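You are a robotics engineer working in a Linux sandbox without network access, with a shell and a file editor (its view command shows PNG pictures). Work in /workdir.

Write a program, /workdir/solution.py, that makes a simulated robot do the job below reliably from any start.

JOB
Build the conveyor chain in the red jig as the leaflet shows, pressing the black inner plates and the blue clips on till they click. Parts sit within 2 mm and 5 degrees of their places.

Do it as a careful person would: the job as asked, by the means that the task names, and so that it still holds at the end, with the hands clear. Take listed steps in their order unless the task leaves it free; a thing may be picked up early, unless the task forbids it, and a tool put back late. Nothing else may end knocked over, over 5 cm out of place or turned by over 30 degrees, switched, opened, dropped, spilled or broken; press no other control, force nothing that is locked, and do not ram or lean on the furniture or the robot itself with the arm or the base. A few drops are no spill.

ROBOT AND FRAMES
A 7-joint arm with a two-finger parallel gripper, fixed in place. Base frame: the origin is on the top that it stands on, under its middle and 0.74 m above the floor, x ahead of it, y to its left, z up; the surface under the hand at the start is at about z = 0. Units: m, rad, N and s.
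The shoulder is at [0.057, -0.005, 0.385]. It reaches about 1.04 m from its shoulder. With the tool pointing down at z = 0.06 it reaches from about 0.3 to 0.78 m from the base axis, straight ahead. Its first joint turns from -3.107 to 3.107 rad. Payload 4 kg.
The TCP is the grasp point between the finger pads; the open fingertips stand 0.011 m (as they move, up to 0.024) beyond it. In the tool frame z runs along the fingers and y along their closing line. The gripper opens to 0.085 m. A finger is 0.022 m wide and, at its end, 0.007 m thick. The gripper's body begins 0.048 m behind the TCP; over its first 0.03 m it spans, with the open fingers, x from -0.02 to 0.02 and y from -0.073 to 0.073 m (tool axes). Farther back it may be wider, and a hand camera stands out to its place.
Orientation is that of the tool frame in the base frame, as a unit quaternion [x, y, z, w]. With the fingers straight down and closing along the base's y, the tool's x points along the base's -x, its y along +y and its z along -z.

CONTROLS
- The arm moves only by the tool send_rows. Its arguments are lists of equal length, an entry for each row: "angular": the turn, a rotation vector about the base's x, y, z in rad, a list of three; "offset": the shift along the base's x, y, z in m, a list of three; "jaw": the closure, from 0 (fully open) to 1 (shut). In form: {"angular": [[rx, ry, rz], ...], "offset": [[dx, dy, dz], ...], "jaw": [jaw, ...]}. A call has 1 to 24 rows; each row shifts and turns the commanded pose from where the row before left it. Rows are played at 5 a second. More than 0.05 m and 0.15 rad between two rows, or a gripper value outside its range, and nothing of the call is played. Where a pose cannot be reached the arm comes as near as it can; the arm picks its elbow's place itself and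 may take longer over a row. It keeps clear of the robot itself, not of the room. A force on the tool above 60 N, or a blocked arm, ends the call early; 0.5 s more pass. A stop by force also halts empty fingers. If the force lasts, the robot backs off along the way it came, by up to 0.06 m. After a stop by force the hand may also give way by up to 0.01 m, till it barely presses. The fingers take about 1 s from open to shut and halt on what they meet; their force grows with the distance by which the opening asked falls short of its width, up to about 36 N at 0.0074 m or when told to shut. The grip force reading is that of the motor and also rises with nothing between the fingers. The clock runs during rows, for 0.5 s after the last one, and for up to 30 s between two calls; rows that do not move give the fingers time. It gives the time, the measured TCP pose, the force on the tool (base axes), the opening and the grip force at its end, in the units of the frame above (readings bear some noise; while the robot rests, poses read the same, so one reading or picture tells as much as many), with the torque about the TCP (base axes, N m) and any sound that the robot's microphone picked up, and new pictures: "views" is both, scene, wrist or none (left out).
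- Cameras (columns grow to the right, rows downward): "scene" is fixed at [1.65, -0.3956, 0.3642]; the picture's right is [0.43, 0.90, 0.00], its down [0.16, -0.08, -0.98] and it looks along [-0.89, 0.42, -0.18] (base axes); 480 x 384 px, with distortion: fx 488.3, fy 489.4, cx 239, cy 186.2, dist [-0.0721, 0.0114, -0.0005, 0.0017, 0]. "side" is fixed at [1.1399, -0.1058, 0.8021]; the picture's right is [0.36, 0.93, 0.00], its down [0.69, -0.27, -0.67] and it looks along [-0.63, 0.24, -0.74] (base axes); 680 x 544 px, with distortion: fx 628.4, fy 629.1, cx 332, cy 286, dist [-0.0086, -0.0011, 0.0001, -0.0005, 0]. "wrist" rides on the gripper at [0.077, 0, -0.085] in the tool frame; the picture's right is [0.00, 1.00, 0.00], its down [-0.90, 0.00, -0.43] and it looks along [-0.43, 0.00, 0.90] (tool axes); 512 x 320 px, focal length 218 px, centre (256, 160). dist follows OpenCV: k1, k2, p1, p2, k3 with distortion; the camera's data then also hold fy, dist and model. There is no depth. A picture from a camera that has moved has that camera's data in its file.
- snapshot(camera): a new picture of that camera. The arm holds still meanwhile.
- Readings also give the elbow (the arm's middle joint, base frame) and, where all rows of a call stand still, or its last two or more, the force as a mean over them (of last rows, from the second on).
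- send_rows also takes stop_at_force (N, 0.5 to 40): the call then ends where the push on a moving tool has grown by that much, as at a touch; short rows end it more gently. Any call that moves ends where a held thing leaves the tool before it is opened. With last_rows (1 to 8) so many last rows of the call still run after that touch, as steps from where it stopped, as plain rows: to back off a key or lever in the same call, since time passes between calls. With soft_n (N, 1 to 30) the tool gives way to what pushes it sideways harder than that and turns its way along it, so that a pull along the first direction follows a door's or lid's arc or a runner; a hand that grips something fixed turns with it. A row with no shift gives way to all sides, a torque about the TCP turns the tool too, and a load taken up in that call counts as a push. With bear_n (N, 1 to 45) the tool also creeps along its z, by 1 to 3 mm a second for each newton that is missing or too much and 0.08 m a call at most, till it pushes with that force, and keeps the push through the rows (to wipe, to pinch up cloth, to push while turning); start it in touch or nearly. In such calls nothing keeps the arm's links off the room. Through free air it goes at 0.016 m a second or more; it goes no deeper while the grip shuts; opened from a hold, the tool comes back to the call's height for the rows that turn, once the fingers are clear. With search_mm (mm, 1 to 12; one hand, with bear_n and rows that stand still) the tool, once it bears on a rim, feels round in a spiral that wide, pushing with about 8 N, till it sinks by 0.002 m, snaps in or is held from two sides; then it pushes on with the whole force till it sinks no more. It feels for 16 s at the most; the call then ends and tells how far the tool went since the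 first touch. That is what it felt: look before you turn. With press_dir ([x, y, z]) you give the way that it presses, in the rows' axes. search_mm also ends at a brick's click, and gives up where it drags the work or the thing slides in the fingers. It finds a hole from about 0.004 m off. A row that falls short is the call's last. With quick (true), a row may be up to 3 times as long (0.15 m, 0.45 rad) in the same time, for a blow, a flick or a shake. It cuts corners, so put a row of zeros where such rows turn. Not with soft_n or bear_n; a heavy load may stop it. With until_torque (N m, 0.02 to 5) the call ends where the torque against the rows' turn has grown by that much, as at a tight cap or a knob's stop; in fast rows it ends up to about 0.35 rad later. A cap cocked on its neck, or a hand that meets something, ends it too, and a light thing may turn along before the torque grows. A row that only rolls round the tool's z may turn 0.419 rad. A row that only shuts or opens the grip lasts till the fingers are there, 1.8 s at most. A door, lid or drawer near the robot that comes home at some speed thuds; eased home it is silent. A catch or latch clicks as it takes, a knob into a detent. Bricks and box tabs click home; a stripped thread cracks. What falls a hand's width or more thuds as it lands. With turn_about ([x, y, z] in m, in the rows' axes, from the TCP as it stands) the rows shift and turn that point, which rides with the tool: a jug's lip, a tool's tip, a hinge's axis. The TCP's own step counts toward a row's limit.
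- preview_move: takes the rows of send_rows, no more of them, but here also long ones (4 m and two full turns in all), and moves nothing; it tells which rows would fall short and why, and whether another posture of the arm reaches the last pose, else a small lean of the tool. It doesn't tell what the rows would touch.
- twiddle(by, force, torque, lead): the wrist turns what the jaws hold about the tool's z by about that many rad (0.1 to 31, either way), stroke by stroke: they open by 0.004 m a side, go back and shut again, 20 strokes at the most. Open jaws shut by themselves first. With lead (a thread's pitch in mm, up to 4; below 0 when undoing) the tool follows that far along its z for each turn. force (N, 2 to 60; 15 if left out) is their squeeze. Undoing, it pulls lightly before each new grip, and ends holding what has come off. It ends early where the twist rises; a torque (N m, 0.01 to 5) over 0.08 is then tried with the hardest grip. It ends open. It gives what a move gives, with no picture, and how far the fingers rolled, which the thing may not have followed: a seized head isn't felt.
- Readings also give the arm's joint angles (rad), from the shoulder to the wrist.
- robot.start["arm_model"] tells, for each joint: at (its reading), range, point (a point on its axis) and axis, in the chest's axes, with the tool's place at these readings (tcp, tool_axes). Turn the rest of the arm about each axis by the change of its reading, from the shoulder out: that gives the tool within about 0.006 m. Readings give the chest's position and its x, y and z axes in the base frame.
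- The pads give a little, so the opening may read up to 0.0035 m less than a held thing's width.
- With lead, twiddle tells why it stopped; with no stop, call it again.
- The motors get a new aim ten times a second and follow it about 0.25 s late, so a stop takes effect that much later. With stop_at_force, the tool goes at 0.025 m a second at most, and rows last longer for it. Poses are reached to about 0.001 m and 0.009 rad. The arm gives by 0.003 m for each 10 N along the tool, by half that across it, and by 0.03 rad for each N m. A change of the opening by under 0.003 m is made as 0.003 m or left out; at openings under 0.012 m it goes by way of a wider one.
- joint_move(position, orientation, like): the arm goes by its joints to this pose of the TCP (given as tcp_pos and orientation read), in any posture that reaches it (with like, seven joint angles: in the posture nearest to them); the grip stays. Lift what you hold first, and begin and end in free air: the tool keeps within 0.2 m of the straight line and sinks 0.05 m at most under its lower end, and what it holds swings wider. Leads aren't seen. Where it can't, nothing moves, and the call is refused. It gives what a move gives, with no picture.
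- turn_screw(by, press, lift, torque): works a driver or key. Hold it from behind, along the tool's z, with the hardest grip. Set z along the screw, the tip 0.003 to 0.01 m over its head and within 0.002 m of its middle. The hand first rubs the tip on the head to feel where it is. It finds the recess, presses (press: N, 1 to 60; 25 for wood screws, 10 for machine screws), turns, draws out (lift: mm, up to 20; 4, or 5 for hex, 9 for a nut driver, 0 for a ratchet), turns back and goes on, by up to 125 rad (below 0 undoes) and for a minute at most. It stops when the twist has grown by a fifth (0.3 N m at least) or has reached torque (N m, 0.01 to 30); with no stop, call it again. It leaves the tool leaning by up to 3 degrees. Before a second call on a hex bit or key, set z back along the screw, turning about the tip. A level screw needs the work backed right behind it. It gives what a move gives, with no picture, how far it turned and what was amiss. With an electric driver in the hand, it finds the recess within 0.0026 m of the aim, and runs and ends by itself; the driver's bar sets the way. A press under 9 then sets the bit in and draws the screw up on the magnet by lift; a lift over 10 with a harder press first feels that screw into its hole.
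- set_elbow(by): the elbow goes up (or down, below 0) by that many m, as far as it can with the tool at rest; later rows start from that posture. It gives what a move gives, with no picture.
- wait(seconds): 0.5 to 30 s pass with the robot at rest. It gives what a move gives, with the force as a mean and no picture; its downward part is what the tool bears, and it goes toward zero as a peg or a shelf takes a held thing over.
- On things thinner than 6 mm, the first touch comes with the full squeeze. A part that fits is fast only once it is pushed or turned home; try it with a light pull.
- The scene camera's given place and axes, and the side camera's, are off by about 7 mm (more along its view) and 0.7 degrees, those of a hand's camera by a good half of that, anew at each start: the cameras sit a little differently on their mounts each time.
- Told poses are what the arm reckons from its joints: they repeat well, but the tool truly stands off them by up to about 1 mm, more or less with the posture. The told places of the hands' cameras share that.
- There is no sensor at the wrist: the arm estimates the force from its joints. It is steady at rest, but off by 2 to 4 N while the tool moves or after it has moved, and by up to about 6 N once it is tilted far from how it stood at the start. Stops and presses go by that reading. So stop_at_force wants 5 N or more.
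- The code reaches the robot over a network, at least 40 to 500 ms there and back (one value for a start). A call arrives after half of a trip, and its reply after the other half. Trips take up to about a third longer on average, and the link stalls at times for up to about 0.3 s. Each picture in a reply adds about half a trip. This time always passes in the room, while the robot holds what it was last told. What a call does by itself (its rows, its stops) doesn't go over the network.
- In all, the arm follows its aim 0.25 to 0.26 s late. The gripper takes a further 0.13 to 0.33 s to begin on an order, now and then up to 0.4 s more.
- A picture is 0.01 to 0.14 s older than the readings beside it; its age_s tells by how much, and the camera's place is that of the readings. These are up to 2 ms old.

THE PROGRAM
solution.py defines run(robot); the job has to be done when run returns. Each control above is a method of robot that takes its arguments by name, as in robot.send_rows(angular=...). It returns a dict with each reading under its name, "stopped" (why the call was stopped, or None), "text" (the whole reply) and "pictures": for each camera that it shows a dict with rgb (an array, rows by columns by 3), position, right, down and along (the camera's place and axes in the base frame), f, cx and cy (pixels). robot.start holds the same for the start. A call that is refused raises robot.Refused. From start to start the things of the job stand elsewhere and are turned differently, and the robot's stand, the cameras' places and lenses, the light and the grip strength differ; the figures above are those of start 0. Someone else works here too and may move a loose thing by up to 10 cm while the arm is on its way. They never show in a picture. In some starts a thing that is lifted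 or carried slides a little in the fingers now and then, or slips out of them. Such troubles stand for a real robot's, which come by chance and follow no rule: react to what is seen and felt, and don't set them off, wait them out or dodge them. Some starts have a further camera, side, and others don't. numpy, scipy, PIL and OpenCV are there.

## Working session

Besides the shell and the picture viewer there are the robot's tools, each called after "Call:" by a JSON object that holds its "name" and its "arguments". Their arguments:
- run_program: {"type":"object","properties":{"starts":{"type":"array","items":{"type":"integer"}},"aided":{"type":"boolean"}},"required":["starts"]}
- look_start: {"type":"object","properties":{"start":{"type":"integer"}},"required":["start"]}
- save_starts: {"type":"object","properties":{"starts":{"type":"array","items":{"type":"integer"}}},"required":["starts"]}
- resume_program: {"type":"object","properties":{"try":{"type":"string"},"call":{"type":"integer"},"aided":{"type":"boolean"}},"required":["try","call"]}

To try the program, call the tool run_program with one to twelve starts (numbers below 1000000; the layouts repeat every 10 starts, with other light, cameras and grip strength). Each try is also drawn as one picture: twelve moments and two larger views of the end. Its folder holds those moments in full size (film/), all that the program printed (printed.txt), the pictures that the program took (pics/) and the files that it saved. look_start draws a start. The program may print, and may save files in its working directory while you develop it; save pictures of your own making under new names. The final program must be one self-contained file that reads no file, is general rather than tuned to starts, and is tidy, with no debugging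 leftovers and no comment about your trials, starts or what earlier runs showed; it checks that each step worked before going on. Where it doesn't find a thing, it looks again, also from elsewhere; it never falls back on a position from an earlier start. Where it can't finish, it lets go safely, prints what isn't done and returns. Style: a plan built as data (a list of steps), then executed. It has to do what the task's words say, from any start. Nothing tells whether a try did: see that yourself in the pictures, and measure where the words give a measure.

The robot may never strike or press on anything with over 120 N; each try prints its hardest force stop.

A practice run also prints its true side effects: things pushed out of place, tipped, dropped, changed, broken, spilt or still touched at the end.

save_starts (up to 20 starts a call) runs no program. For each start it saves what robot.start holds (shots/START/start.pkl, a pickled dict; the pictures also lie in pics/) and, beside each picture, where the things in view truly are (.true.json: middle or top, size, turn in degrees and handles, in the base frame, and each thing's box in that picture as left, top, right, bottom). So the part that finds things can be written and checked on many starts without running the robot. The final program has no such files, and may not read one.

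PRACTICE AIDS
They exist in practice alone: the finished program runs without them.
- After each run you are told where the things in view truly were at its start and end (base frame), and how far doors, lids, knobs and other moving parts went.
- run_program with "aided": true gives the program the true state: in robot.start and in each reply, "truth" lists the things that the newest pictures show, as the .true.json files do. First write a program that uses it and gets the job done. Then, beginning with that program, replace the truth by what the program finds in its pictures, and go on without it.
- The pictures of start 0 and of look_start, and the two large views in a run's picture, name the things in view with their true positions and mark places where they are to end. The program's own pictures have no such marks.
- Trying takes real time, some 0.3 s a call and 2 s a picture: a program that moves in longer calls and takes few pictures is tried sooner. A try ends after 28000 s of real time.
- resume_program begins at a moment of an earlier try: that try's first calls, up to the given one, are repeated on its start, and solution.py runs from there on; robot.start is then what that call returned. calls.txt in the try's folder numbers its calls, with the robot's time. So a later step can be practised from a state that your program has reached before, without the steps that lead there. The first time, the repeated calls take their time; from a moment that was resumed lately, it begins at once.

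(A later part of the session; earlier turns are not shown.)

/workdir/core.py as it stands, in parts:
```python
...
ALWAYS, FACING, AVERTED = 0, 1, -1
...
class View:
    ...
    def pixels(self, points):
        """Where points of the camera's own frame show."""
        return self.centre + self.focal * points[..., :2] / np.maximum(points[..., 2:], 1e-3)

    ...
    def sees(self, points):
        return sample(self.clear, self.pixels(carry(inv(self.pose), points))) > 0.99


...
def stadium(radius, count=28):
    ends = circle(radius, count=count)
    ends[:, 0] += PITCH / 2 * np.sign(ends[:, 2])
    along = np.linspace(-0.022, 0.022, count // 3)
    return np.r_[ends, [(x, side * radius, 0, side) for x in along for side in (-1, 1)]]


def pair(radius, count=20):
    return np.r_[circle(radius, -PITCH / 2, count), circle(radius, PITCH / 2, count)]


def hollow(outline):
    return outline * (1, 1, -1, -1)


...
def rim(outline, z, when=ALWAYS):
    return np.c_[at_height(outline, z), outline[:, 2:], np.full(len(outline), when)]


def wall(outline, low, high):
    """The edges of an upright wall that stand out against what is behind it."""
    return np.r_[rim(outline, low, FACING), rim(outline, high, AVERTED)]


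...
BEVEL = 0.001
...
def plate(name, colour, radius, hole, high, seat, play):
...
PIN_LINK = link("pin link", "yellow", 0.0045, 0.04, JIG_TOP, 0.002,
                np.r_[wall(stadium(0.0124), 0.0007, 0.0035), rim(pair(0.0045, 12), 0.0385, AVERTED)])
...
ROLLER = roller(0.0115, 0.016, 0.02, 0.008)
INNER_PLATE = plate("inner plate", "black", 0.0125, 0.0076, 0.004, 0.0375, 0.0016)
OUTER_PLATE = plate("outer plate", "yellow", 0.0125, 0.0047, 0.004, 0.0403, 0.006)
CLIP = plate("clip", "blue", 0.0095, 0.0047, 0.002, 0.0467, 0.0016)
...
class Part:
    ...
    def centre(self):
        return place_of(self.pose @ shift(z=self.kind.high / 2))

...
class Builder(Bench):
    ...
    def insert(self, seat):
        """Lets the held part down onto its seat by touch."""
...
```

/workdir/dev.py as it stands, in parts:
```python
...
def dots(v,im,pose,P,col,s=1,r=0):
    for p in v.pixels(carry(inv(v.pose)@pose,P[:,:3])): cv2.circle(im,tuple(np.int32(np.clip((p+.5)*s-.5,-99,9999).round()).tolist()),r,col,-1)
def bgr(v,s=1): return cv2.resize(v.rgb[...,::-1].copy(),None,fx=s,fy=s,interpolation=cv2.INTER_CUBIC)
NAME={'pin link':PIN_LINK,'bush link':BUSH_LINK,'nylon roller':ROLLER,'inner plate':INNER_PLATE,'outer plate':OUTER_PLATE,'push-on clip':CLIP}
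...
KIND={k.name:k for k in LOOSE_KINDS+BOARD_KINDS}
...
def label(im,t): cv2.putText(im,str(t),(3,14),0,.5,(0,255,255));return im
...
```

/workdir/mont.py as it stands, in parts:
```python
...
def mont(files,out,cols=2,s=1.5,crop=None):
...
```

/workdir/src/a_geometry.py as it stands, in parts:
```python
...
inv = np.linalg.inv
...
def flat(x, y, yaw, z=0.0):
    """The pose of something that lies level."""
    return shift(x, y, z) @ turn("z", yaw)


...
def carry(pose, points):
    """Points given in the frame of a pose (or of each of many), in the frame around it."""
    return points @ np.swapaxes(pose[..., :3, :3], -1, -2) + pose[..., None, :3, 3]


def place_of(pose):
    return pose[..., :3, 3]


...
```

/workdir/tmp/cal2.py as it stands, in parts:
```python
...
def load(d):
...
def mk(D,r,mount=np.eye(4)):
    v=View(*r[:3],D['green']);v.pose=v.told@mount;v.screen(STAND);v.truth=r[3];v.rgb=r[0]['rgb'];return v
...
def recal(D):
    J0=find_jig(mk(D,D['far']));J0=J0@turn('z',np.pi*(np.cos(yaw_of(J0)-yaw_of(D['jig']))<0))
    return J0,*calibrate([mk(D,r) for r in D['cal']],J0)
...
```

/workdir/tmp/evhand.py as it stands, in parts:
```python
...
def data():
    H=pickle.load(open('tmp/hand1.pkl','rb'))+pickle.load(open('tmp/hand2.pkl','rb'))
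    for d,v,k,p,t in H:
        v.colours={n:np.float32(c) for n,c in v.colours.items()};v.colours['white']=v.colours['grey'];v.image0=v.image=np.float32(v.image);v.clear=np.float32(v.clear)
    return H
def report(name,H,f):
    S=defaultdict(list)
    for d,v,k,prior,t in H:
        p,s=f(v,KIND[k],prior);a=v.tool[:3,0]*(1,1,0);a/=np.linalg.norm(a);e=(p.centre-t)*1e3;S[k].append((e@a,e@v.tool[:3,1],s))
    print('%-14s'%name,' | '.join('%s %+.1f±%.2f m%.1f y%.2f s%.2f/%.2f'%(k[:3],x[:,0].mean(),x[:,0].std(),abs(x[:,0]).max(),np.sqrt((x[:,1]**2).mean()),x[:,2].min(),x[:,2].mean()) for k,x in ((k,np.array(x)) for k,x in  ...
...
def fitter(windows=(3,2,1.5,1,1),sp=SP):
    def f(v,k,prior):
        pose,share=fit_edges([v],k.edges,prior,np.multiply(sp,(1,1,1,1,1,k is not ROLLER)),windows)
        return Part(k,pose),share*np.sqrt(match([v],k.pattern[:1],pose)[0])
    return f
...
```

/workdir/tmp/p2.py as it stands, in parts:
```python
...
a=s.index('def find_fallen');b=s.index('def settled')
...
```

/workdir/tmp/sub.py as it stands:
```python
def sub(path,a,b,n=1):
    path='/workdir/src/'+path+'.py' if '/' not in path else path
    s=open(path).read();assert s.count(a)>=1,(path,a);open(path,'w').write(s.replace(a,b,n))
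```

```bash
cd /workdir && cat tmp/evhand.py && cat tmp/evhand2.py && cat dev.py && cat tail_dev.py && cat tail_drop.py && ls tmp | head -100 && ls runs
```

```text
import sys,pickle;sys.path.insert(0,'/workdir')
from dev import *
import core
from collections import defaultdict
def data():
    H=pickle.load(open('tmp/hand1.pkl','rb'))+pickle.load(open('tmp/hand2.pkl','rb'))
    for d,v,k,p,t in H:
        v.colours={n:np.float32(c) for n,c in v.colours.items()};v.colours['white']=v.colours['grey'];v.image0=v.image=np.float32(v.image);v.clear=np.float32(v.clear)
    return H
def report(name,H,f):
    S=defaultdict(list)
    for d,v,k,prior,t in H:
        p,s=f(v,KIND[k],prior);a=v.tool[:3,0]*(1,1,0);a/=np.linalg.norm(a);e=(p.centre-t)*1e3;S[k].append((e@a,e@v.tool[:3,1],s))
    print('%-14s'%name,' | '.join('%s %+.1f±%.2f m%.1f y%.2f s%.2f/%.2f'%(k[:3],x[:,0].mean(),x[:,0].std(),abs(x[:,0]).max(),np.sqrt((x[:,1]**2).mean()),x[:,2].min(),x[:,2].mean()) for k,x in ((k,np.array(x)) for k,x in S.items())),flush=True)
SP=(0.0015, 0.0015, 0.0006, 0.015, 0.015, 0.02)
def fitter(windows=(3,2,1.5,1,1),sp=SP):
    def f(v,k,prior):
        pose,share=fit_edges([v],k.edges,prior,np.multiply(sp,(1,1,1,1,1,k is not ROLLER)),windows)
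        return Part(k,pose),share*np.sqrt(match([v],k.pattern[:1],pose)[0])
    return f
if __name__=='__main__':
    H=data();print(len(H))
    report('prior',H,lambda v,k,p:(Part(k,p),0));report('now',H,fitter());report('w2',H,fitter((2,1.5,1,1)));report('w1.5',H,fitter((1.5,1.5,1,1)))
    for name,tr in(('log',lambda i:np.log(i+.1)),('clip',lambda i:np.minimum(i,1.3)),('green3',lambda i:np.dstack([i,3*(i@np.float32([-.8,1,-.2]))])),('log+green',lambda i:np.dstack([.6*np.log(i+.15),3*(i@np.float32([-.8,1,-.2]))]))):
        for h in H: h[1].image=np.float32(tr(h[1].image0))
        report(name,H,fitter());report(name+' w2',H,fitter((2,1.5,1,1)))
import sys;sys.path.insert(0,'/workdir/tmp')
from evhand import *
H=data();f=fitter();ims=[]
for kind in sys.argv[1:]:
    L=[]
    for d,v,k,prior,t in H:
        if k!=kind: continue
        K=KIND[k];p,s=f(v,K,prior);a=v.tool[:3,0]*(1,1,0);a/=np.linalg.norm(a);L.append(((p.centre-t)@a*1e3,d,v,p,t,s,(Part(K,prior).centre-t)@a*1e3))
    L.sort(key=lambda x:-abs(x[0]))
    print(kind,' '.join('%s:%.1f/%.1f/z%.1f'%(x[1][9:],x[0],x[6],(x[3].centre-x[4])[2]*1e3) for x in L[:16]))
    for e,d,v,p,t,s,_ in L[:8:2]:
        z=5;im=bgr(v,z);im=np.uint8((im*(110/np.exp(v.green[0]))).clip(0,255));E=p.kind.edges;to=place_of(inv(p.pose)@v.pose)-E[:,:3];E=E[(to[:,:2]*E[:,3:5]).sum(1)*E[:,5]>=0];E=E[v.sees(carry(p.pose,E[:,:3]))]
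        dots(v,im,p.pose,E,(0,255,0),z,2);dots(v,im,shift(*(t-p.centre))@p.pose,E,(0,0,255),z,2)
        c=(v.pixels(carry(inv(v.pose),p.centre[None]))[0]*z).astype(int);x,y=max(c[0]-380,0),min(max(c[1]-300,0),320*z-600);ims.append(label(cv2.resize(im[y:y+600,x:x+760],None,fx=.55,fy=.55,interpolation=cv2.INTER_AREA),'%s %.1f'%(d,e)))
mont(ims,'tmp/a.png',4,1)
import sys,time,glob;sys.path.insert(0,'/workdir')
from core import *
from devlog import read
from mont import mont
np.set_printoptions(precision=3,suppress=True,linewidth=200)
def views_of(d):
    log=read(d);V=[];g=None;last=None
    for e in log:
        if 'reply' not in e: continue
        r=e['reply']
        if 'tcp_pos' in r: last=r
        if 'wrist' in r and e['name']!='start':
            T=shift(*last['tcp_pos']);T[:3,:3]=Rotation.from_quat(last['orientation']).as_matrix()
            v=View(r['wrist'],T,last['finger_gap'],g);v.screen(STAND);v.rgb=r['wrist']['rgb'];v.truth=r.get('truth');v.aim=e['aim'];V.append(v)
            if g is None: g=v.green
    return V
def dots(v,im,pose,P,col,s=1,r=0):
    for p in v.pixels(carry(inv(v.pose)@pose,P[:,:3])): cv2.circle(im,tuple(np.int32(np.clip((p+.5)*s-.5,-99,9999).round()).tolist()),r,col,-1)
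def bgr(v,s=1): return cv2.resize(v.rgb[...,::-1].copy(),None,fx=s,fy=s,interpolation=cv2.INTER_CUBIC)
NAME={'pin link':PIN_LINK,'bush link':BUSH_LINK,'nylon roller':ROLLER,'inner plate':INNER_PLATE,'outer plate':OUTER_PLATE,'push-on clip':CLIP}
class Run:
    "a logged run: .calls (with replies), .notes, .b (Builder as after the survey), .view(call)"
    def __init__(s,d):
        log=read(d);s.calls=[];s.notes=[];s.d=d
        for e in log:
            if 'reply' in e: s.calls.append(e)
            else: e['call']=len(s.calls)-1;s.notes.append(e)
        class R: start=s.calls[0]['reply']
        b=s.b=Builder(R);sv=[n for n in s.notes if n['tag']=='survey']
        s.pics=[i for i,e in enumerate(s.calls) if 'wrist' in e['reply'] and i]
        b.green=None;b.green=s.view(s.pics[0]).green
        if sv:
            n=sv[0];b.jig,b.mount,b.board=n['jig'],n['mount'],n['board'];b.walls=[]
            for h,i in n['walls']: w=Box((0,1),(0,1),(0,1));w.half,w.into=h,i;b.walls.append(w)
            b.screens=STAND+b.walls[:1];b.parts=[Part(KIND[k],p) for k,p in n['parts']]
    def state(s,i):
        while 'tcp_pos' not in s.calls[i]['reply']: i-=1
        s.b.arm.reply=s.calls[i]['reply'];s.b.arm.aim=s.b.arm.pose;return s.b.arm.pose
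    def view(s,i):
        while 'wrist' not in s.calls[i]['reply']: i+=1
        r=s.calls[i]['reply'];b=s.b;T=s.state(i)
        v=View(r['wrist'],T,b.arm.gap,b.green);v.pose=v.told@b.mount;v.screen(b.screens);v.rgb=r['wrist']['rgb'];v.truth=r.get('truth');v.call=i
        return v
KIND={k.name:k for k in LOOSE_KINDS+BOARD_KINDS}
def true_pose(t):
    k=NAME[t['name']];return flat(*t['centre'][:2],np.radians(t['yaw']),t['centre'][2]-k.high/2)
def label(im,t): cv2.putText(im,str(t),(3,14),0,.5,(0,255,255));return im
def fk(q):
    q=np.asarray(q,float).T
    return shift(*SHOULDER)@turn('z',q[0])@turn('y',q[1])@shift(z=UPPER_ARM)@turn('z',-q[2])@turn('y',q[3])@shift(z=FOREARM)@turn('z',-q[4])@turn('y',q[5])@turn('z',-q[6])@shift(z=WRIST_TO_TCP)@turn('z',np.pi)
def boxes_of(L):
    out=[]
    for h,i in L:
        w=Box((0,1),(0,1),(0,1));w.half,w.into=h,i;out.append(w)
    return out
def load_fall(path='tmp/fall.pkl'):
    import pickle
    D=pickle.load(open(path,'rb'))
    for e in D:
        for v in e['views']: v.colours={k:np.float32(c) for k,c in v.colours.items()}
    return D


# ---- dev tail
__import__('sys').path.insert(0,'/workdir')
import devlog
run=devlog.instrument(globals())


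# ---- dev tail
__import__('sys').path.insert(0,'/workdir')
import devlog
ATTEMPTS=6
run=devlog.instrument(globals(),drops=dict(pin=.15,bush=.1,roller=.1,inner=.25,outer=.3,clip=.3),slides=0.05)
a.png
b.png
bush.png
c.png
cal.pkl
cal.py
cal2.py
cal3.py
cal_012_start10.pkl
cal_012_start11.pkl
cal_012_start12.pkl
cal_012_start13.pkl
cal_012_start14.pkl
cal_012_start15.pkl
cal_012_start16.pkl
cal_012_start17.pkl
cal_012_start18.pkl
cal_012_start19.pkl
cal_019_start43.pkl
cal_019_start48.pkl
cal_025_start211.pkl
cal_025_start213.pkl
cal_025_start215.pkl
cal_025_start224.pkl
cal_025_start236.pkl
cal_025_start249.pkl
cal_025_start254.pkl
cal_025_start260.pkl
cal_025_start261.pkl
cal_025_start262.pkl
cal_025_start297.pkl
cal_025_start40.pkl
calls.py
calv.py
clip.png
cls.py
col.py
det.py
evfall.py
evhand.py
evhand2.py
fall.pkl
fall.py
fall14.pkl
fall2.py
fall3.py
flip.py
foot.py
fp.py
gr.py
hand.py
hand1.pkl
hand2.pkl
hand2.py
hand3.py
hand4.py
hand5.py
hand6.py
hand7.py
hand8.py
hand9.py
inner.png
jig.pkl
joints.py
keep_solution.py
l8.py
m.png
mkfall.py
mkhand.py
mkset.py
multi.pkl
o.txt
o1
o2
outer.png
p.py
p1.py
p2.py
p3.py
p4.py
p7.py
p8.py
p9.py
peg.png
pin.png
plans.py
q.py
real.py
roller.png
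s0.png
s1.png
s2.png
scale.py
settle.py
sf.py
slide.py
src_ctx3
src_run012
src_run014
src_run015
002_start8
003_start0
004_start0
005_start0
006_start0
007_start8
008_start15
008_start20
008_start21
008_start22
008_start23
008_start24
008_start26
008_start27
008_start29
008_start5
009_start0
010_start0
010_start1
010_start2
010_start3
010_start4
010_start5
010_start6
010_start7
010_start8
010_start9
011_start5
011_start8
012_start10
012_start11
012_start12
012_start13
012_start14
012_start15
012_start16
012_start17
012_start18
012_start19
014_start0
014_start23
014_start24
014_start28
015_start31
015_start32
015_start35
015_start36
015_start38
015_start39
016_start39
017_start35
017_start39
018_start8
019_start40
019_start43
019_start48
019_start58
025_start211
025_start213
025_start215
025_start224
025_start236
025_start249
025_start254
025_start260
025_start261
025_start262
025_start297
025_start40
```

```bash
cd /workdir
ls tmp/*.py | xargs -n1 basename | tr '\n' ' '; ls tmp/*.pkl; cat tmp/sub.py; cat build.sh; cat devlog.py
```

```text
cal.py cal2.py cal3.py calls.py calv.py cls.py col.py det.py evfall.py evhand.py evhand2.py fall.py fall2.py fall3.py flip.py foot.py fp.py gr.py hand.py hand2.py hand3.py hand4.py hand5.py hand6.py hand7.py hand8.py hand9.py joints.py keep_solution.py l8.py mkfall.py mkhand.py mkset.py p.py p1.py p2.py p3.py p4.py p7.py p8.py p9.py plans.py q.py real.py scale.py settle.py sf.py slide.py srch.py stats.py sub.py t1.py t2.py t3.py t4.py t5.py t6.py tg.py tones.py tt.py v.py v40.py tmp/cal.pkl
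tmp/cal_012_start10.pkl
tmp/cal_012_start11.pkl
tmp/cal_012_start12.pkl
tmp/cal_012_start13.pkl
tmp/cal_012_start14.pkl
tmp/cal_012_start15.pkl
tmp/cal_012_start16.pkl
tmp/cal_012_start17.pkl
tmp/cal_012_start18.pkl
tmp/cal_012_start19.pkl
tmp/cal_019_start43.pkl
tmp/cal_019_start48.pkl
tmp/cal_025_start211.pkl
tmp/cal_025_start213.pkl
tmp/cal_025_start215.pkl
tmp/cal_025_start224.pkl
tmp/cal_025_start236.pkl
tmp/cal_025_start249.pkl
tmp/cal_025_start254.pkl
tmp/cal_025_start260.pkl
tmp/cal_025_start261.pkl
tmp/cal_025_start262.pkl
tmp/cal_025_start297.pkl
tmp/cal_025_start40.pkl
tmp/fall.pkl
tmp/fall14.pkl
tmp/hand1.pkl
tmp/hand2.pkl
tmp/jig.pkl
tmp/multi.pkl
def sub(path,a,b,n=1):
    path='/workdir/src/'+path+'.py' if '/' not in path else path
    s=open(path).read();assert s.count(a)>=1,(path,a);open(path,'w').write(s.replace(a,b,n))
#!/bin/sh
# dev: build core.py from src/*.py, and solution.py = core + optional tail
cd /workdir; cat src/[a-z]_*.py > core.py; cat core.py $1 > solution.py
"dev only: wraps the robot and logs every call"
import pickle,time,numpy as np,cv2
class Logged:
    def __init__(s,robot):
        s._r=robot;s.start=robot.start;s.Refused=robot.Refused;s.arm=None;s.t0=time.time();s.log=[];s._add('start',{},robot.start)
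    def _add(s,name,kw,r):
        d={k:v for k,v in r.items() if k!='pictures'}
        if r.get('pictures') and 'wrist' in r['pictures']:
            p=dict(r['pictures']['wrist']);p['png']=cv2.imencode('.png',p.pop('rgb'))[1];d['wrist']=p
        s.log.append(dict(name=name,kw=kw,reply=d,aim=None if s.arm is None else s.arm.aim.copy(),clock=time.time()-s.t0))
    def __getattr__(s,name):
        f=getattr(s._r,name)
        def g(*a,**kw):
            r=f(*a,**kw);s._add(name,kw,r);return r
        return g
    def note(s,**kw): s.log.append(dict(name='note',**kw))
    def save(s):
        pickle.dump(s.log,open('log.pkl','wb'));print('real time %.0f s, calls %d'%(time.time()-s.t0,len(s.log)))
def read(path):
    log=pickle.load(open(path+'/log.pkl','rb'))
    for e in log:
        p=e.get('reply',{}).get('wrist')
        if p: p['rgb']=cv2.imdecode(p['png'],1)
    return log
def instrument(G,drops=0,slides=0):
    "wraps run(): logs calls and notes to log.pkl, and a text trace to trace.txt"
    import traceback
    plain=G['run'];B=G['Builder'];init=B.__init__
    def fmt(v):
        if isinstance(v,np.ndarray) and v.ndim==1 and len(v) in(3,6): return str((v*1000).round(1).tolist())
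        if isinstance(v,np.ndarray) and v.ndim==2: return '.'
        if isinstance(v,(float,np.floating)): return '%.2f'%v
        if isinstance(v,tuple): return '('+','.join(fmt(x) for x in v)+')'
        return str(v)
    def run(robot):
        robot=Logged(robot);T=open('trace.txt','w')
        def say(s,txt): T.write('%3d %5.0f %s\n'%(sum('reply' in e for e in robot.log)-1,s.arm.reply['t'],txt));T.flush()
        def ini(s,r): init(s,r);robot.arm=s.arm;robot.b=s
        def note(s,tag,**kw):
            v=kw.pop('view',None);kw.pop('views',None);so=kw.pop('solids',None)
            if 'prior' in kw: kw['d']=G['offset'](np.linalg.inv(kw['prior'])@kw['pose'])
            robot.note(tag=tag,jig=s.jig,mount=s.mount,solids=so and [(w.half,w.into) for w in so],**kw)
            if tag=='fallen':
                robot.log[-1]['placed']=[p.centre for p in s.placed];robot.log[-1]['known']=[(p.kind.name,p.pose) for p in s.parts];kw.pop('likely')
                if kw['pose'] is not None: kw['at']=(np.linalg.inv(s.jig)@kw['pose'])[:3,3];kw['tilt']=np.degrees(np.arccos(min(1,kw['pose'][2,2])))
                kw['place']=(np.linalg.inv(s.jig)@np.r_[kw['place'],1])[:3]
            say(s,'   '+tag+' '+' '.join(k+'='+fmt(x) for k,x in kw.items() if k not in('prior','pose')))
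        B.__init__=ini;B.note=note
        def wrap(name,after=None):
            f=getattr(B,name)
            def g(s,*a,**kw):
                try: r=f(s,*a,**kw)
                except G['Failure'] as e: say(s,' !! %s: %s'%(name,e));raise
                if after: say(s,' '+after(s,r))
                return r
            setattr(B,name,g)
        q=lambda s:'q=%s ideal=%s'%(np.round(s.arm.reply['joint angles'],1).tolist(),G['postures'](s.arm.aim)[0].round(1).tolist())
        def st(s,r):
            robot.note(tag='survey',jig=s.jig,mount=s.mount,board=s.board,walls=[(w.half,w.into) for w in s.walls],parts=[(p.kind.name,p.pose) for p in s.parts])
            return 'survey '+' '.join(k.name[:4]+str(sum(p.kind is k for p in s.parts)) for k in G['LOOSE_KINDS']+G['BOARD_KINDS'])
        wrap('survey',st);G['PLAN'][0]=G['PLAN'][0]._replace(action=B.survey)
        wrap('approach',lambda s,g:'grasp at %s cost %.1f grip %d pitch %.1f direct %d %s'%(g.part.pose[:3,3].round(3).tolist(),g.cost,g.part.kind.grips.index(g.grip),np.arcsin(g.hold[2,0]),g.direct,q(s)))
        wrap('put_aside',lambda s,r:'put aside');wrap('recover')
        co=G['carry_out']
        def carry_out(b,step,**kw):
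            robot.step=step;say(b,step.text);return co(b,step,**kw)
        G['carry_out']=carry_out
        if drops:
            A=G['Arm'];fo=A.follow;rng=np.random.default_rng(int(time.time()*1000)%2**31)
            def follow(a,poses,*ar,**kw):
                b=robot.b
                if b.held is not None and not b.slipped() and len(poses)>2 and rng.random()<drops.get(b.held.kind.name.split()[0],0)*min(1,len(poses)/10) and getattr(b,'ndrop',{}).get(robot.step.text,0)<2:
                    n=rng.integers(2,min(len(poses),20)+1)
                    if (poses[n-1]@b.held.pose)[2,3]>.04:
                        rows=a.rows(poses[:n]);j=float(G['ramp'](a.gap+.012,G['OPEN'],0))
                        for k in (-1,-2): rows['jaw'][k]=j
                        a.reply=robot.send_rows(**rows);a.aim=poses[n-1];a.set_fingers(a.gap+.006);a.set_fingers(0)
                        b.ndrop=getattr(b,'ndrop',{});b.ndrop[robot.step.text]=b.ndrop.get(robot.step.text,0)+1
                        raise G['Failure']('DROP injected')
                return fo(a,poses,*ar,**kw)
            A.follow=follow
        if slides:
            ta=B.take_aim;rs=np.random.default_rng(int(time.time()*1000)%2**31)
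            def take_aim(s,along):
                if rs.random()<slides and not getattr(s.held,'slid',0):
                    d,a,w=rs.uniform(0,.008),rs.normal()*.002,rs.normal()*.06;T=s.arm.pose
                    s.held.pose=np.linalg.inv(T)@G['shift'](z=d)@T@G['shift'](a)@G['turn']('y',w)@s.held.pose;s.held.slid=1;say(s,' !! SLIDE injected %.1f %.1f %.2f'%(d*1e3,a*1e3,w))
                return ta(s,along)
            B.take_aim=take_aim
        import builtins
        def pr(*a): say(robot.b,' ## '+' '.join(map(str,a)));'Not done' in str(a) and builtins.print(' '.join(map(str,a))[:80])
        G['print']=pr
        try: plain(robot)
        except Exception: traceback.print_exc(file=T);traceback.print_exc(limit=-2)
        finally: T.close();robot.save()
    return run
```

```bash
cd /workdir && export OMP_NUM_THREADS=1 && ./build.sh && cat > tmp/evhand3.py <<'EOF'
import sys;sys.path.insert(0,'/workdir/tmp')
from evhand import *
H=[h for h in data() if h[2] in('pin link','outer plate')];print(len(H))
P0,O0=PIN_LINK.edges,OUTER_PLATE.edges
report('prior',H,lambda v,k,p:(Part(k,p),0));report('now',H,fitter())
def facing_rim(r,z): return rim(stadium(r),z,FACING)
for name,fr,fz,low in(('top',.0124,.0035,0),('top in',.0120,.004,0),('top in2',.0115,.004,0),('both',.0124,.0035,1),('both in',.012,.004,1),('none',0,0,0)):
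    far=rim(stadium(.0124),.0035,AVERTED);near=[facing_rim(fr,fz)] if fr else [];lo=[facing_rim(.0124,.0007)] if low else []
    PIN_LINK.edges=np.concatenate([far,*near,*lo,rim(pair(0.0045,12),0.0385,AVERTED)])
    OUTER_PLATE.edges=np.concatenate([far,*near,*lo,rim(hollow(pair(.0047,14)),.004,ALWAYS)]+([rim(hollow(pair(.0047,14)),.001,FACING)] if low else []))
    report(name,H,fitter())
EOF
python3 tmp/evhand3.py; python3 tmp/evhand2.py 'pin link' 'outer plate'
```

```text
87
prior          pin -0.1±1.04 m3.3 y0.62 s0.00/0.00 | out -0.5±1.13 m3.2 y0.47 s0.00/0.00
now            pin -0.6±0.83 m2.8 y0.55 s0.32/0.63 | out -0.5±0.98 m2.4 y0.38 s0.46/0.69
top            pin -0.2±0.72 m2.2 y0.56 s0.37/0.67 | out -0.1±0.62 m1.3 y0.41 s0.52/0.70
top in         pin +0.1±0.80 m2.9 y0.48 s0.41/0.64 | out +0.2±0.64 m1.4 y0.38 s0.54/0.72
top in2        pin +0.3±0.65 m1.7 y0.59 s0.36/0.61 | out +0.3±0.69 m1.7 y0.37 s0.48/0.68
both           pin -0.3±0.73 m2.6 y0.54 s0.34/0.68 | out -0.2±0.63 m1.4 y0.37 s0.51/0.69
both in        pin -0.3±0.52 m1.6 y0.44 s0.40/0.69 | out -0.0±0.62 m1.3 y0.37 s0.50/0.69
none           pin -0.3±0.49 m1.7 y0.48 s0.43/0.59 | out +0.1±0.67 m1.5 y0.39 s0.51/0.68
pin link 17:-2.8/-3.3/z-0.2 11:-2.8/-0.6/z0.2 211:-2.5/-1.3/z-0.1 261:-2.4/-1.9/z0.0 211:-2.2/-1.1/z0.9 261:-1.8/-1.6/z-0.3 48:-1.2/-0.8/z-0.9 12:-1.2/0.0/z-0.4 17:-1.0/-0.3/z0.1 13:-1.0/-0.0/z-0.3 19:-1.0/-0.7/z0.9 15:-1.0/0.0/z-0.7 16:-1.0/0.4/z0.5 40:-0.9/-0.2/z-0.9 224:-0.9/0.8/z-0.2 215:-0.9/-1.2/z1.1
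outer plate 260:-2.4/-2.2/z0.1 16:-2.2/-1.7/z-0.6 249:-2.0/-1.8/z0.1 297:-1.9/-1.7/z0.2 215:-1.8/-0.9/z-0.0 12:-1.7/-1.1/z-0.9 14:-1.6/-1.2/z-0.4 16:-1.5/-0.9/z-0.7 48:-1.5/-1.1/z0.5 262:1.4/2.1/z1.3 213:-1.4/-1.1/z-0.4 254:-1.4/-1.0/z-0.1 249:-1.3/-2.1/z-0.2 15:-1.3/-1.6/z-0.1 17:1.1/2.7/z-0.3 15:1.0/0.1/z0.2
```

View /workdir/tmp/a.png

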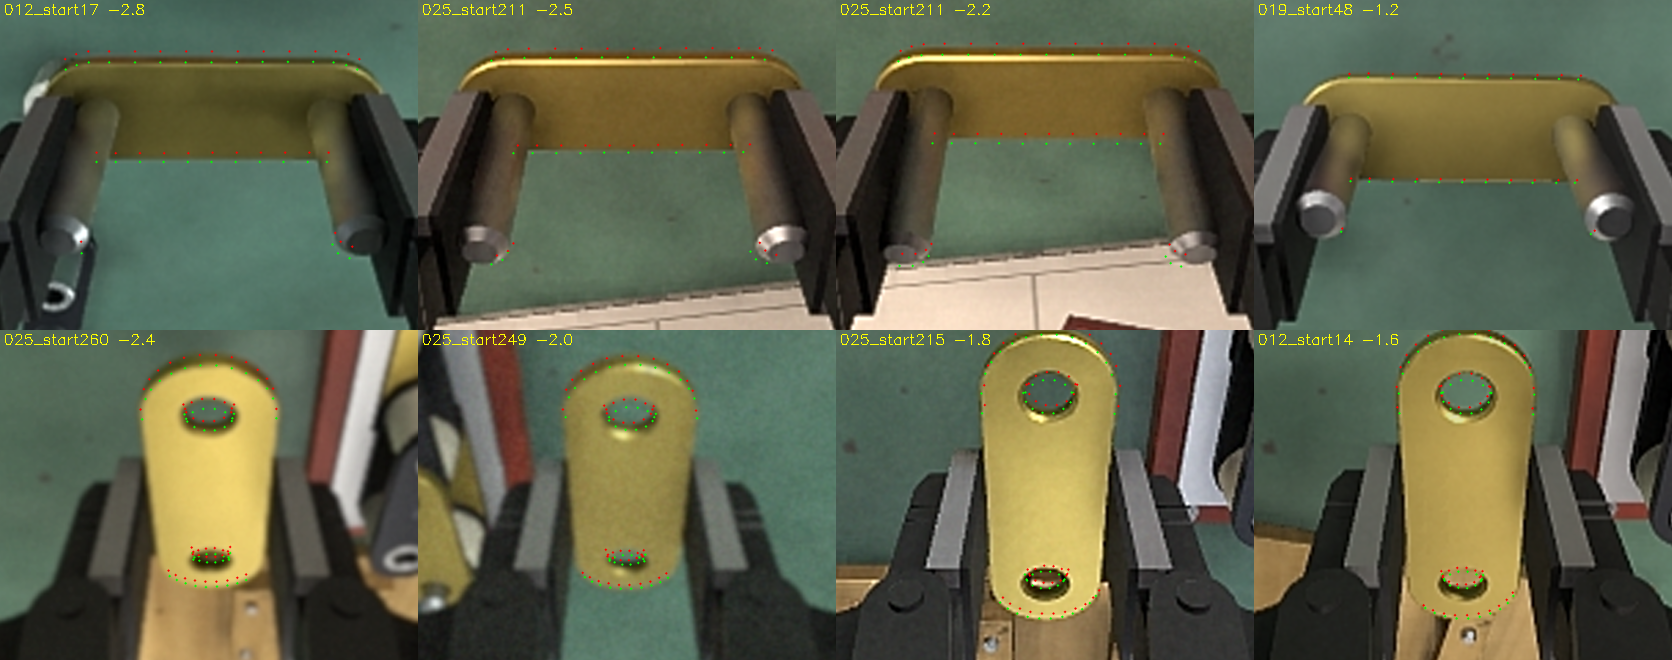

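```bash
cd /workdir && export OMP_NUM_THREADS=1 && cat > tmp/evhand3.py <<'EOF'
import sys;sys.path.insert(0,'/workdir/tmp')
from evhand import *
H=data();print(len(H))
E0={k:k.edges for k in KIND.values()}
report('now',H,fitter())
for inset in(.0003,.0005,.0008):
  for holes in (0,1):
    for k in KIND.values():
        if k is ROLLER: continue
        top=.004 if k.post else k.high;hole={INNER_PLATE:.0076}.get(k,.0047)
        k.edges=np.concatenate([E0[k],rim(stadium(k.wide-inset),top,FACING)]+([rim(hollow(pair(hole,14)),top,FACING)] if holes and not k.post else []))
    report('%.1f h%d'%(inset*1e3,holes),H,fitter())
EOF
python3 tmp/evhand3.py; cat tmp/det.py; cat tmp/mkset.py; cat tmp/cal2.py
```

```text
366
now            pin -0.6±0.83 m2.8 y0.55 s0.32/0.63 | bus +0.0±0.45 m1.2 y0.49 s0.57/0.74 | rol -0.0±0.52 m2.0 y0.44 s0.41/0.71 | inn -0.3±0.61 m1.5 y0.38 s0.74/0.84 | out -0.5±0.98 m2.4 y0.38 s0.46/0.69 | cli -0.2±0.46 m1.2 y0.41 s0.81/0.88
0.3 h0         pin -0.3±0.55 m1.8 y0.45 s0.47/0.69 | bus +0.0±0.45 m1.1 y0.50 s0.48/0.70 | rol -0.0±0.52 m2.0 y0.44 s0.41/0.71 | inn -0.3±0.60 m1.5 y0.38 s0.68/0.80 | out -0.1±0.70 m1.9 y0.39 s0.52/0.73 | cli -0.1±0.46 m1.1 y0.41 s0.75/0.83
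0.3 h1         pin -0.3±0.55 m1.8 y0.45 s0.47/0.69 | bus +0.0±0.45 m1.1 y0.50 s0.48/0.70 | rol -0.0±0.52 m2.0 y0.44 s0.41/0.71 | inn -0.3±0.59 m1.5 y0.38 s0.68/0.80 | out +0.0±0.59 m1.3 y0.38 s0.50/0.70 | cli -0.0±0.47 m1.1 y0.41 s0.72/0.83
0.5 h0         pin -0.3±0.52 m1.6 y0.44 s0.40/0.69 | bus +0.0±0.45 m1.1 y0.49 s0.50/0.71 | rol -0.0±0.52 m2.0 y0.44 s0.41/0.71 | inn -0.3±0.60 m1.5 y0.37 s0.66/0.79 | out -0.0±0.72 m1.8 y0.37 s0.47/0.73 | cli -0.1±0.50 m1.3 y0.42 s0.71/0.81
0.5 h1         pin -0.3±0.52 m1.6 y0.44 s0.40/0.69 | bus +0.0±0.45 m1.1 y0.49 s0.50/0.71 | rol -0.0±0.52 m2.0 y0.44 s0.41/0.71 | inn -0.3±0.60 m1.5 y0.38 s0.67/0.78 | out +0.0±0.61 m1.3 y0.38 s0.45/0.69 | cli -0.1±0.49 m1.3 y0.42 s0.70/0.81
0.8 h0         pin -0.2±0.48 m1.3 y0.50 s0.43/0.70 | bus +0.1±0.45 m1.2 y0.48 s0.54/0.69 | rol -0.0±0.52 m2.0 y0.44 s0.41/0.71 | inn -0.3±0.60 m1.5 y0.37 s0.67/0.78 | out +0.1±0.65 m1.4 y0.38 s0.48/0.72 | cli -0.1±0.52 m1.5 y0.41 s0.68/0.81
0.8 h1         pin -0.2±0.48 m1.3 y0.50 s0.43/0.70 | bus +0.1±0.45 m1.2 y0.48 s0.54/0.69 | rol -0.0±0.52 m2.0 y0.44 s0.41/0.71 | inn -0.3±0.60 m1.5 y0.38 s0.70/0.78 | out +0.1±0.63 m1.3 y0.37 s0.50/0.68 | cli -0.1±0.52 m1.5 y0.42 s0.68/0.82
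import sys;sys.path.insert(0,'/workdir')
from dev import *
import pickle,collections
ims=[];C=collections.Counter();tt=0;n=0
for d in sorted(sum([glob.glob(a) for a in sys.argv[1:]],[])):
    R=Run(d);b=R.b;items,inner=pickle.load(open(d+'/set.pkl','rb'))
    for i,k in items[:45]:
        v=R.view(i);b.parts=[];t0=time.time();seen=b.take_stock(v,KIND[k]);tt+=time.time()-t0;n+=1
        T=[(NAME[t['name']],true_pose(t)) for t in v.truth if t['tilt']<5 and t['name']!='inner plate']
        def show(p,kind,tag):
            im=bgr(v,2);dots(v,im,p,kind.edges,(255,0,255),2);px=v.pixels(place_of(inv(v.pose)@p))*2;x,y=np.clip(px-110,0,(1024-220,640-220)).astype(int);ims.append(label(im[y:y+220,x:x+220].copy(),'%s %s %d %s'%(tag,d[-3:],i,kind.name[:5])))
        for p in seen:
            ok=any(kk is p.kind and apart(q,p.pose)<.008 for kk,q in T+[(INNER_PLATE,q) for q in inner]);C[p.kind.name,'hit' if ok else 'false']+=1
            if not ok: show(p.pose,p.kind,'F')
        for kk,q in T:
            if b.jig_box().distance(place_of(q))<.001 or (kk in LOOSE_KINDS)>(KIND[k] in LOOSE_KINDS): continue
            ray=place_of(q)-v.eye
            if match([v],kk.surroundings("ground"),q)[1]>.85 and -ray[2]/np.linalg.norm(ray)>.7 and not any(p.kind is kk and apart(q,p.pose)<.008 for p in seen): C[kk.name,'miss']+=1;show(q,kk,'M')
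print(sorted(C.items()),'%.2f s/view'%(tt/n))
if ims: mont(ims[:35],'tmp/a.png',7,1)
# collects survey/hover/search pictures of logged runs, with true part poses
import sys;sys.path.insert(0,'/workdir')
from dev import *
import pickle,os
for d in sum([glob.glob(a) for a in sys.argv[1:]],[]):
    R=Run(d);skip={n['call'] for n in R.notes if n['tag'] in('inhand','placed')};sv=[n for n in R.notes if n['tag']=='survey'][0]['call']
    kinds=[(n['call'],n['kind']) for n in R.notes if n['tag']=='inhand']
    inner=[p.pose for p in R.b.parts if p.kind is INNER_PLATE];items=[]
    for i in R.pics:
        if i in skip or sv-10<i<=sv and R.calls[i-1]['reply']['tcp_pos'][2]<.2: continue
        nxt=[k for c,k in kinds if c>i];k=nxt[0] if nxt else kinds[-1][1]
        items.append((i,k))
    pickle.dump((items,inner),open(d+'/set.pkl','wb'));print(d,len(items),end='; ')
"recalibrate logged runs; relative error held part vs jig in the in-hand pictures (tool x,y)"
import sys,pickle,os;sys.path.insert(0,'/workdir')
from dev import *
import core
np.set_printoptions(precision=1)
def load(d):
    f='tmp/cal_'+d[5:]+'.pkl'
    if os.path.exists(f): return pickle.load(open(f,'rb'))
    R=Run(d);b=R.b;sv=[n for n in R.notes if n['tag']=='survey'][0]['call'];P=[i for i in R.pics if i<=sv]
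    def raw(i): return R.calls[i]['reply']['wrist'],R.state(i),R.b.arm.gap,R.calls[i]['reply']['truth']
    D=dict(green=b.green,jig=b.jig,mount=b.mount,far=raw(P[-10 if d[5:8]>"013" else -8]),cal=[raw(i) for i in P[-7 if d[5:8]>"013" else -5:]],
      hand=[(raw(n['call']),n['kind'],n['prior']) for n in R.notes if n['tag']=='inhand'],
      placed=[(raw(n['call']),[m for m in R.notes if m['tag']=='inhand' and m['call']<n['call']][-1]['kind']) for n in R.notes if n['tag']=='placed'])
    pickle.dump(D,open(f,'wb'));return D
def mk(D,r,mount=np.eye(4)):
    v=View(*r[:3],D['green']);v.pose=v.told@mount;v.screen(STAND);v.truth=r[3];v.rgb=r[0]['rgb'];return v
def true_jig(J):
    yaw=np.round(yaw_of(J)/(np.pi/4))*np.pi/4
    return flat(*(np.round(J[:2,3]/.005)*.005 if abs(yaw)<.1 else (.4845,-.152)),yaw)
def recal(D):
    J0=find_jig(mk(D,D['far']));J0=J0@turn('z',np.pi*(np.cos(yaw_of(J0)-yaw_of(D['jig']))<0))
    return J0,*calibrate([mk(D,r) for r in D['cal']],J0)
def rel(D,J,M,T):
    E=[]
    for r,k,prior in D['hand']:
        k=KIND[k];v=mk(D,r,M);v.screen([],margin=.002);p,s=appraise(v,k,prior,(0.0015, 0.0015, 0.0006, 0.015, 0.015, 0.02))
        t=[t for t in v.truth if NAME[t['name']] is k and np.linalg.norm(t['centre']-p.centre)<.006 and t['tilt']<4]
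        if not t: continue
        v.screen(STAND+[p.box,Box((-.155,.155),(-.0125,.0125),(0,.052),J)]);j,_=fit_edges([v],JIG_EDGES,J,(0.0005, 0.0005, 0.0005, 0, 0, 0.002),(1.5,1,1))
        e=carry(inv(j),p.centre[None])[0]-carry(inv(T),np.array([t[0]['centre']]))[0];E.append(e*1e3)
    return np.array(E)
if __name__=='__main__':
  for d in sorted(sum((glob.glob(a) for a in sys.argv[1:]),[])):
    D=load(d);T=true_jig(D['jig']);J0,J,M,s=recal(D);a,b=rel(D,D['jig'],D['mount'],T),rel(D,J,M,T)
    print(d[10:],'J0',offset(inv(T)@J0)[[0,1,5]]*1e3,'J',offset(inv(T)@J)[[0,1,5]]*1e3,'dM',(offset(M)-offset(D['mount']))*1e3,'%.2f'%s,'rms old %.2f %.2f new %.2f %.2f'%(*np.sqrt((a**2).mean(0))[:2],*np.sqrt((b**2).mean(0))[:2]),flush=True)
```

```bash
cd /workdir && export OMP_NUM_THREADS=1 && python3 - <<'EOF'
import sys;sys.path.insert(0,'tmp')
from sub import sub
sub('d_things','''def plate(name, colour, radius, hole, high, seat, play):
    edges = np.r_[wall(stadium(radius - 0.0001), BEVEL, high - BEVEL / 2), wall(hollow(pair(hole, 14)), BEVEL, high)]
''','''def plate(name, colour, radius, hole, high, seat, play):
    holes = hollow(pair(hole, 14))
    edges = np.r_[wall(stadium(radius - 0.0001), BEVEL, high - BEVEL / 2), wall(holes, BEVEL, high)]
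    if colour == "yellow":                  # its bright face stands out against its own dark walls
        edges = np.r_[edges, rim(stadium(radius - 0.0005), high, FACING), rim(holes, high, FACING)]
''')
sub('d_things','''np.r_[wall(stadium(0.0124), 0.0007, 0.0035), rim(pair(0.0045, 12), 0.0385, AVERTED)])''','''np.r_[wall(stadium(0.0124), 0.0007, 0.0035), rim(stadium(0.0119), 0.004, FACING),
                      rim(pair(0.0045, 12), 0.0385, AVERTED)])''')
EOF
./build.sh; cat > tmp/pl.py <<'EOF'
import sys;sys.path.insert(0,'/workdir/tmp')
from cal2 import *
def placed(kind):
    out=[]
    for f in sorted(glob.glob('tmp/cal_0*.pkl')):
        D=pickle.load(open(f,'rb'))
        if 'J2' not in D: _,D['J2'],D['M2'],_=recal(D);pickle.dump(D,open(f,'wb'))
        J,M=D['J2'],D['M2']
        for r,k in D['placed']:
            if k!=kind: continue
            v=mk(D,r,M);K=KIND[k];c=carry(inv(J),place_of(v.tool)[None])[0]
            al=min({PIN_LINK:(-.05,.05),OUTER_PLATE:(-.05,.05),CLIP:(-.05,.05),ROLLER:(-.125,-.075,-.025,.025,.075,.125)}.get(K,(-.1,0,.1)),key=lambda a:abs(a-c[0]))
            seat=Part(K,J@flat(al,0,0,K.seat));t=[t for t in v.truth if NAME[t['name']] is K and np.linalg.norm(t['centre']-seat.centre)<.015]
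            out.append((f[8:-4],v,seat,t[0] if t else None))
    return out
if __name__=='__main__':
    L=placed('pin link');ims=[]
    for n,v,seat,t in L:
        if t and t['tilt']>4 or len(ims)<3 and n.startswith('025'):
            z=4;im=bgr(v,z);E=PIN_LINK.edges;to=place_of(inv(seat.pose)@v.pose)-E[:,:3];E=E[(to[:,:2]*E[:,3:5]).sum(1)*E[:,5]>=0];E=E[v.sees(carry(seat.pose,E[:,:3]))]
            dots(v,im,seat.pose,E,(255,0,255),z,2);c=(v.pixels(carry(inv(v.pose),seat.centre[None]))[0]*z).astype(int);x,y=max(c[0]-300,0),min(max(c[1]-180,0),320*z-360)
            ims.append(label(im[y:y+360,x:x+600].copy(),'%s tilt %s'%(n,t and t['tilt'])))
    mont(ims,'tmp/a.png',3,1)
EOF
python3 tmp/pl.py
```

```text
(no output)
```

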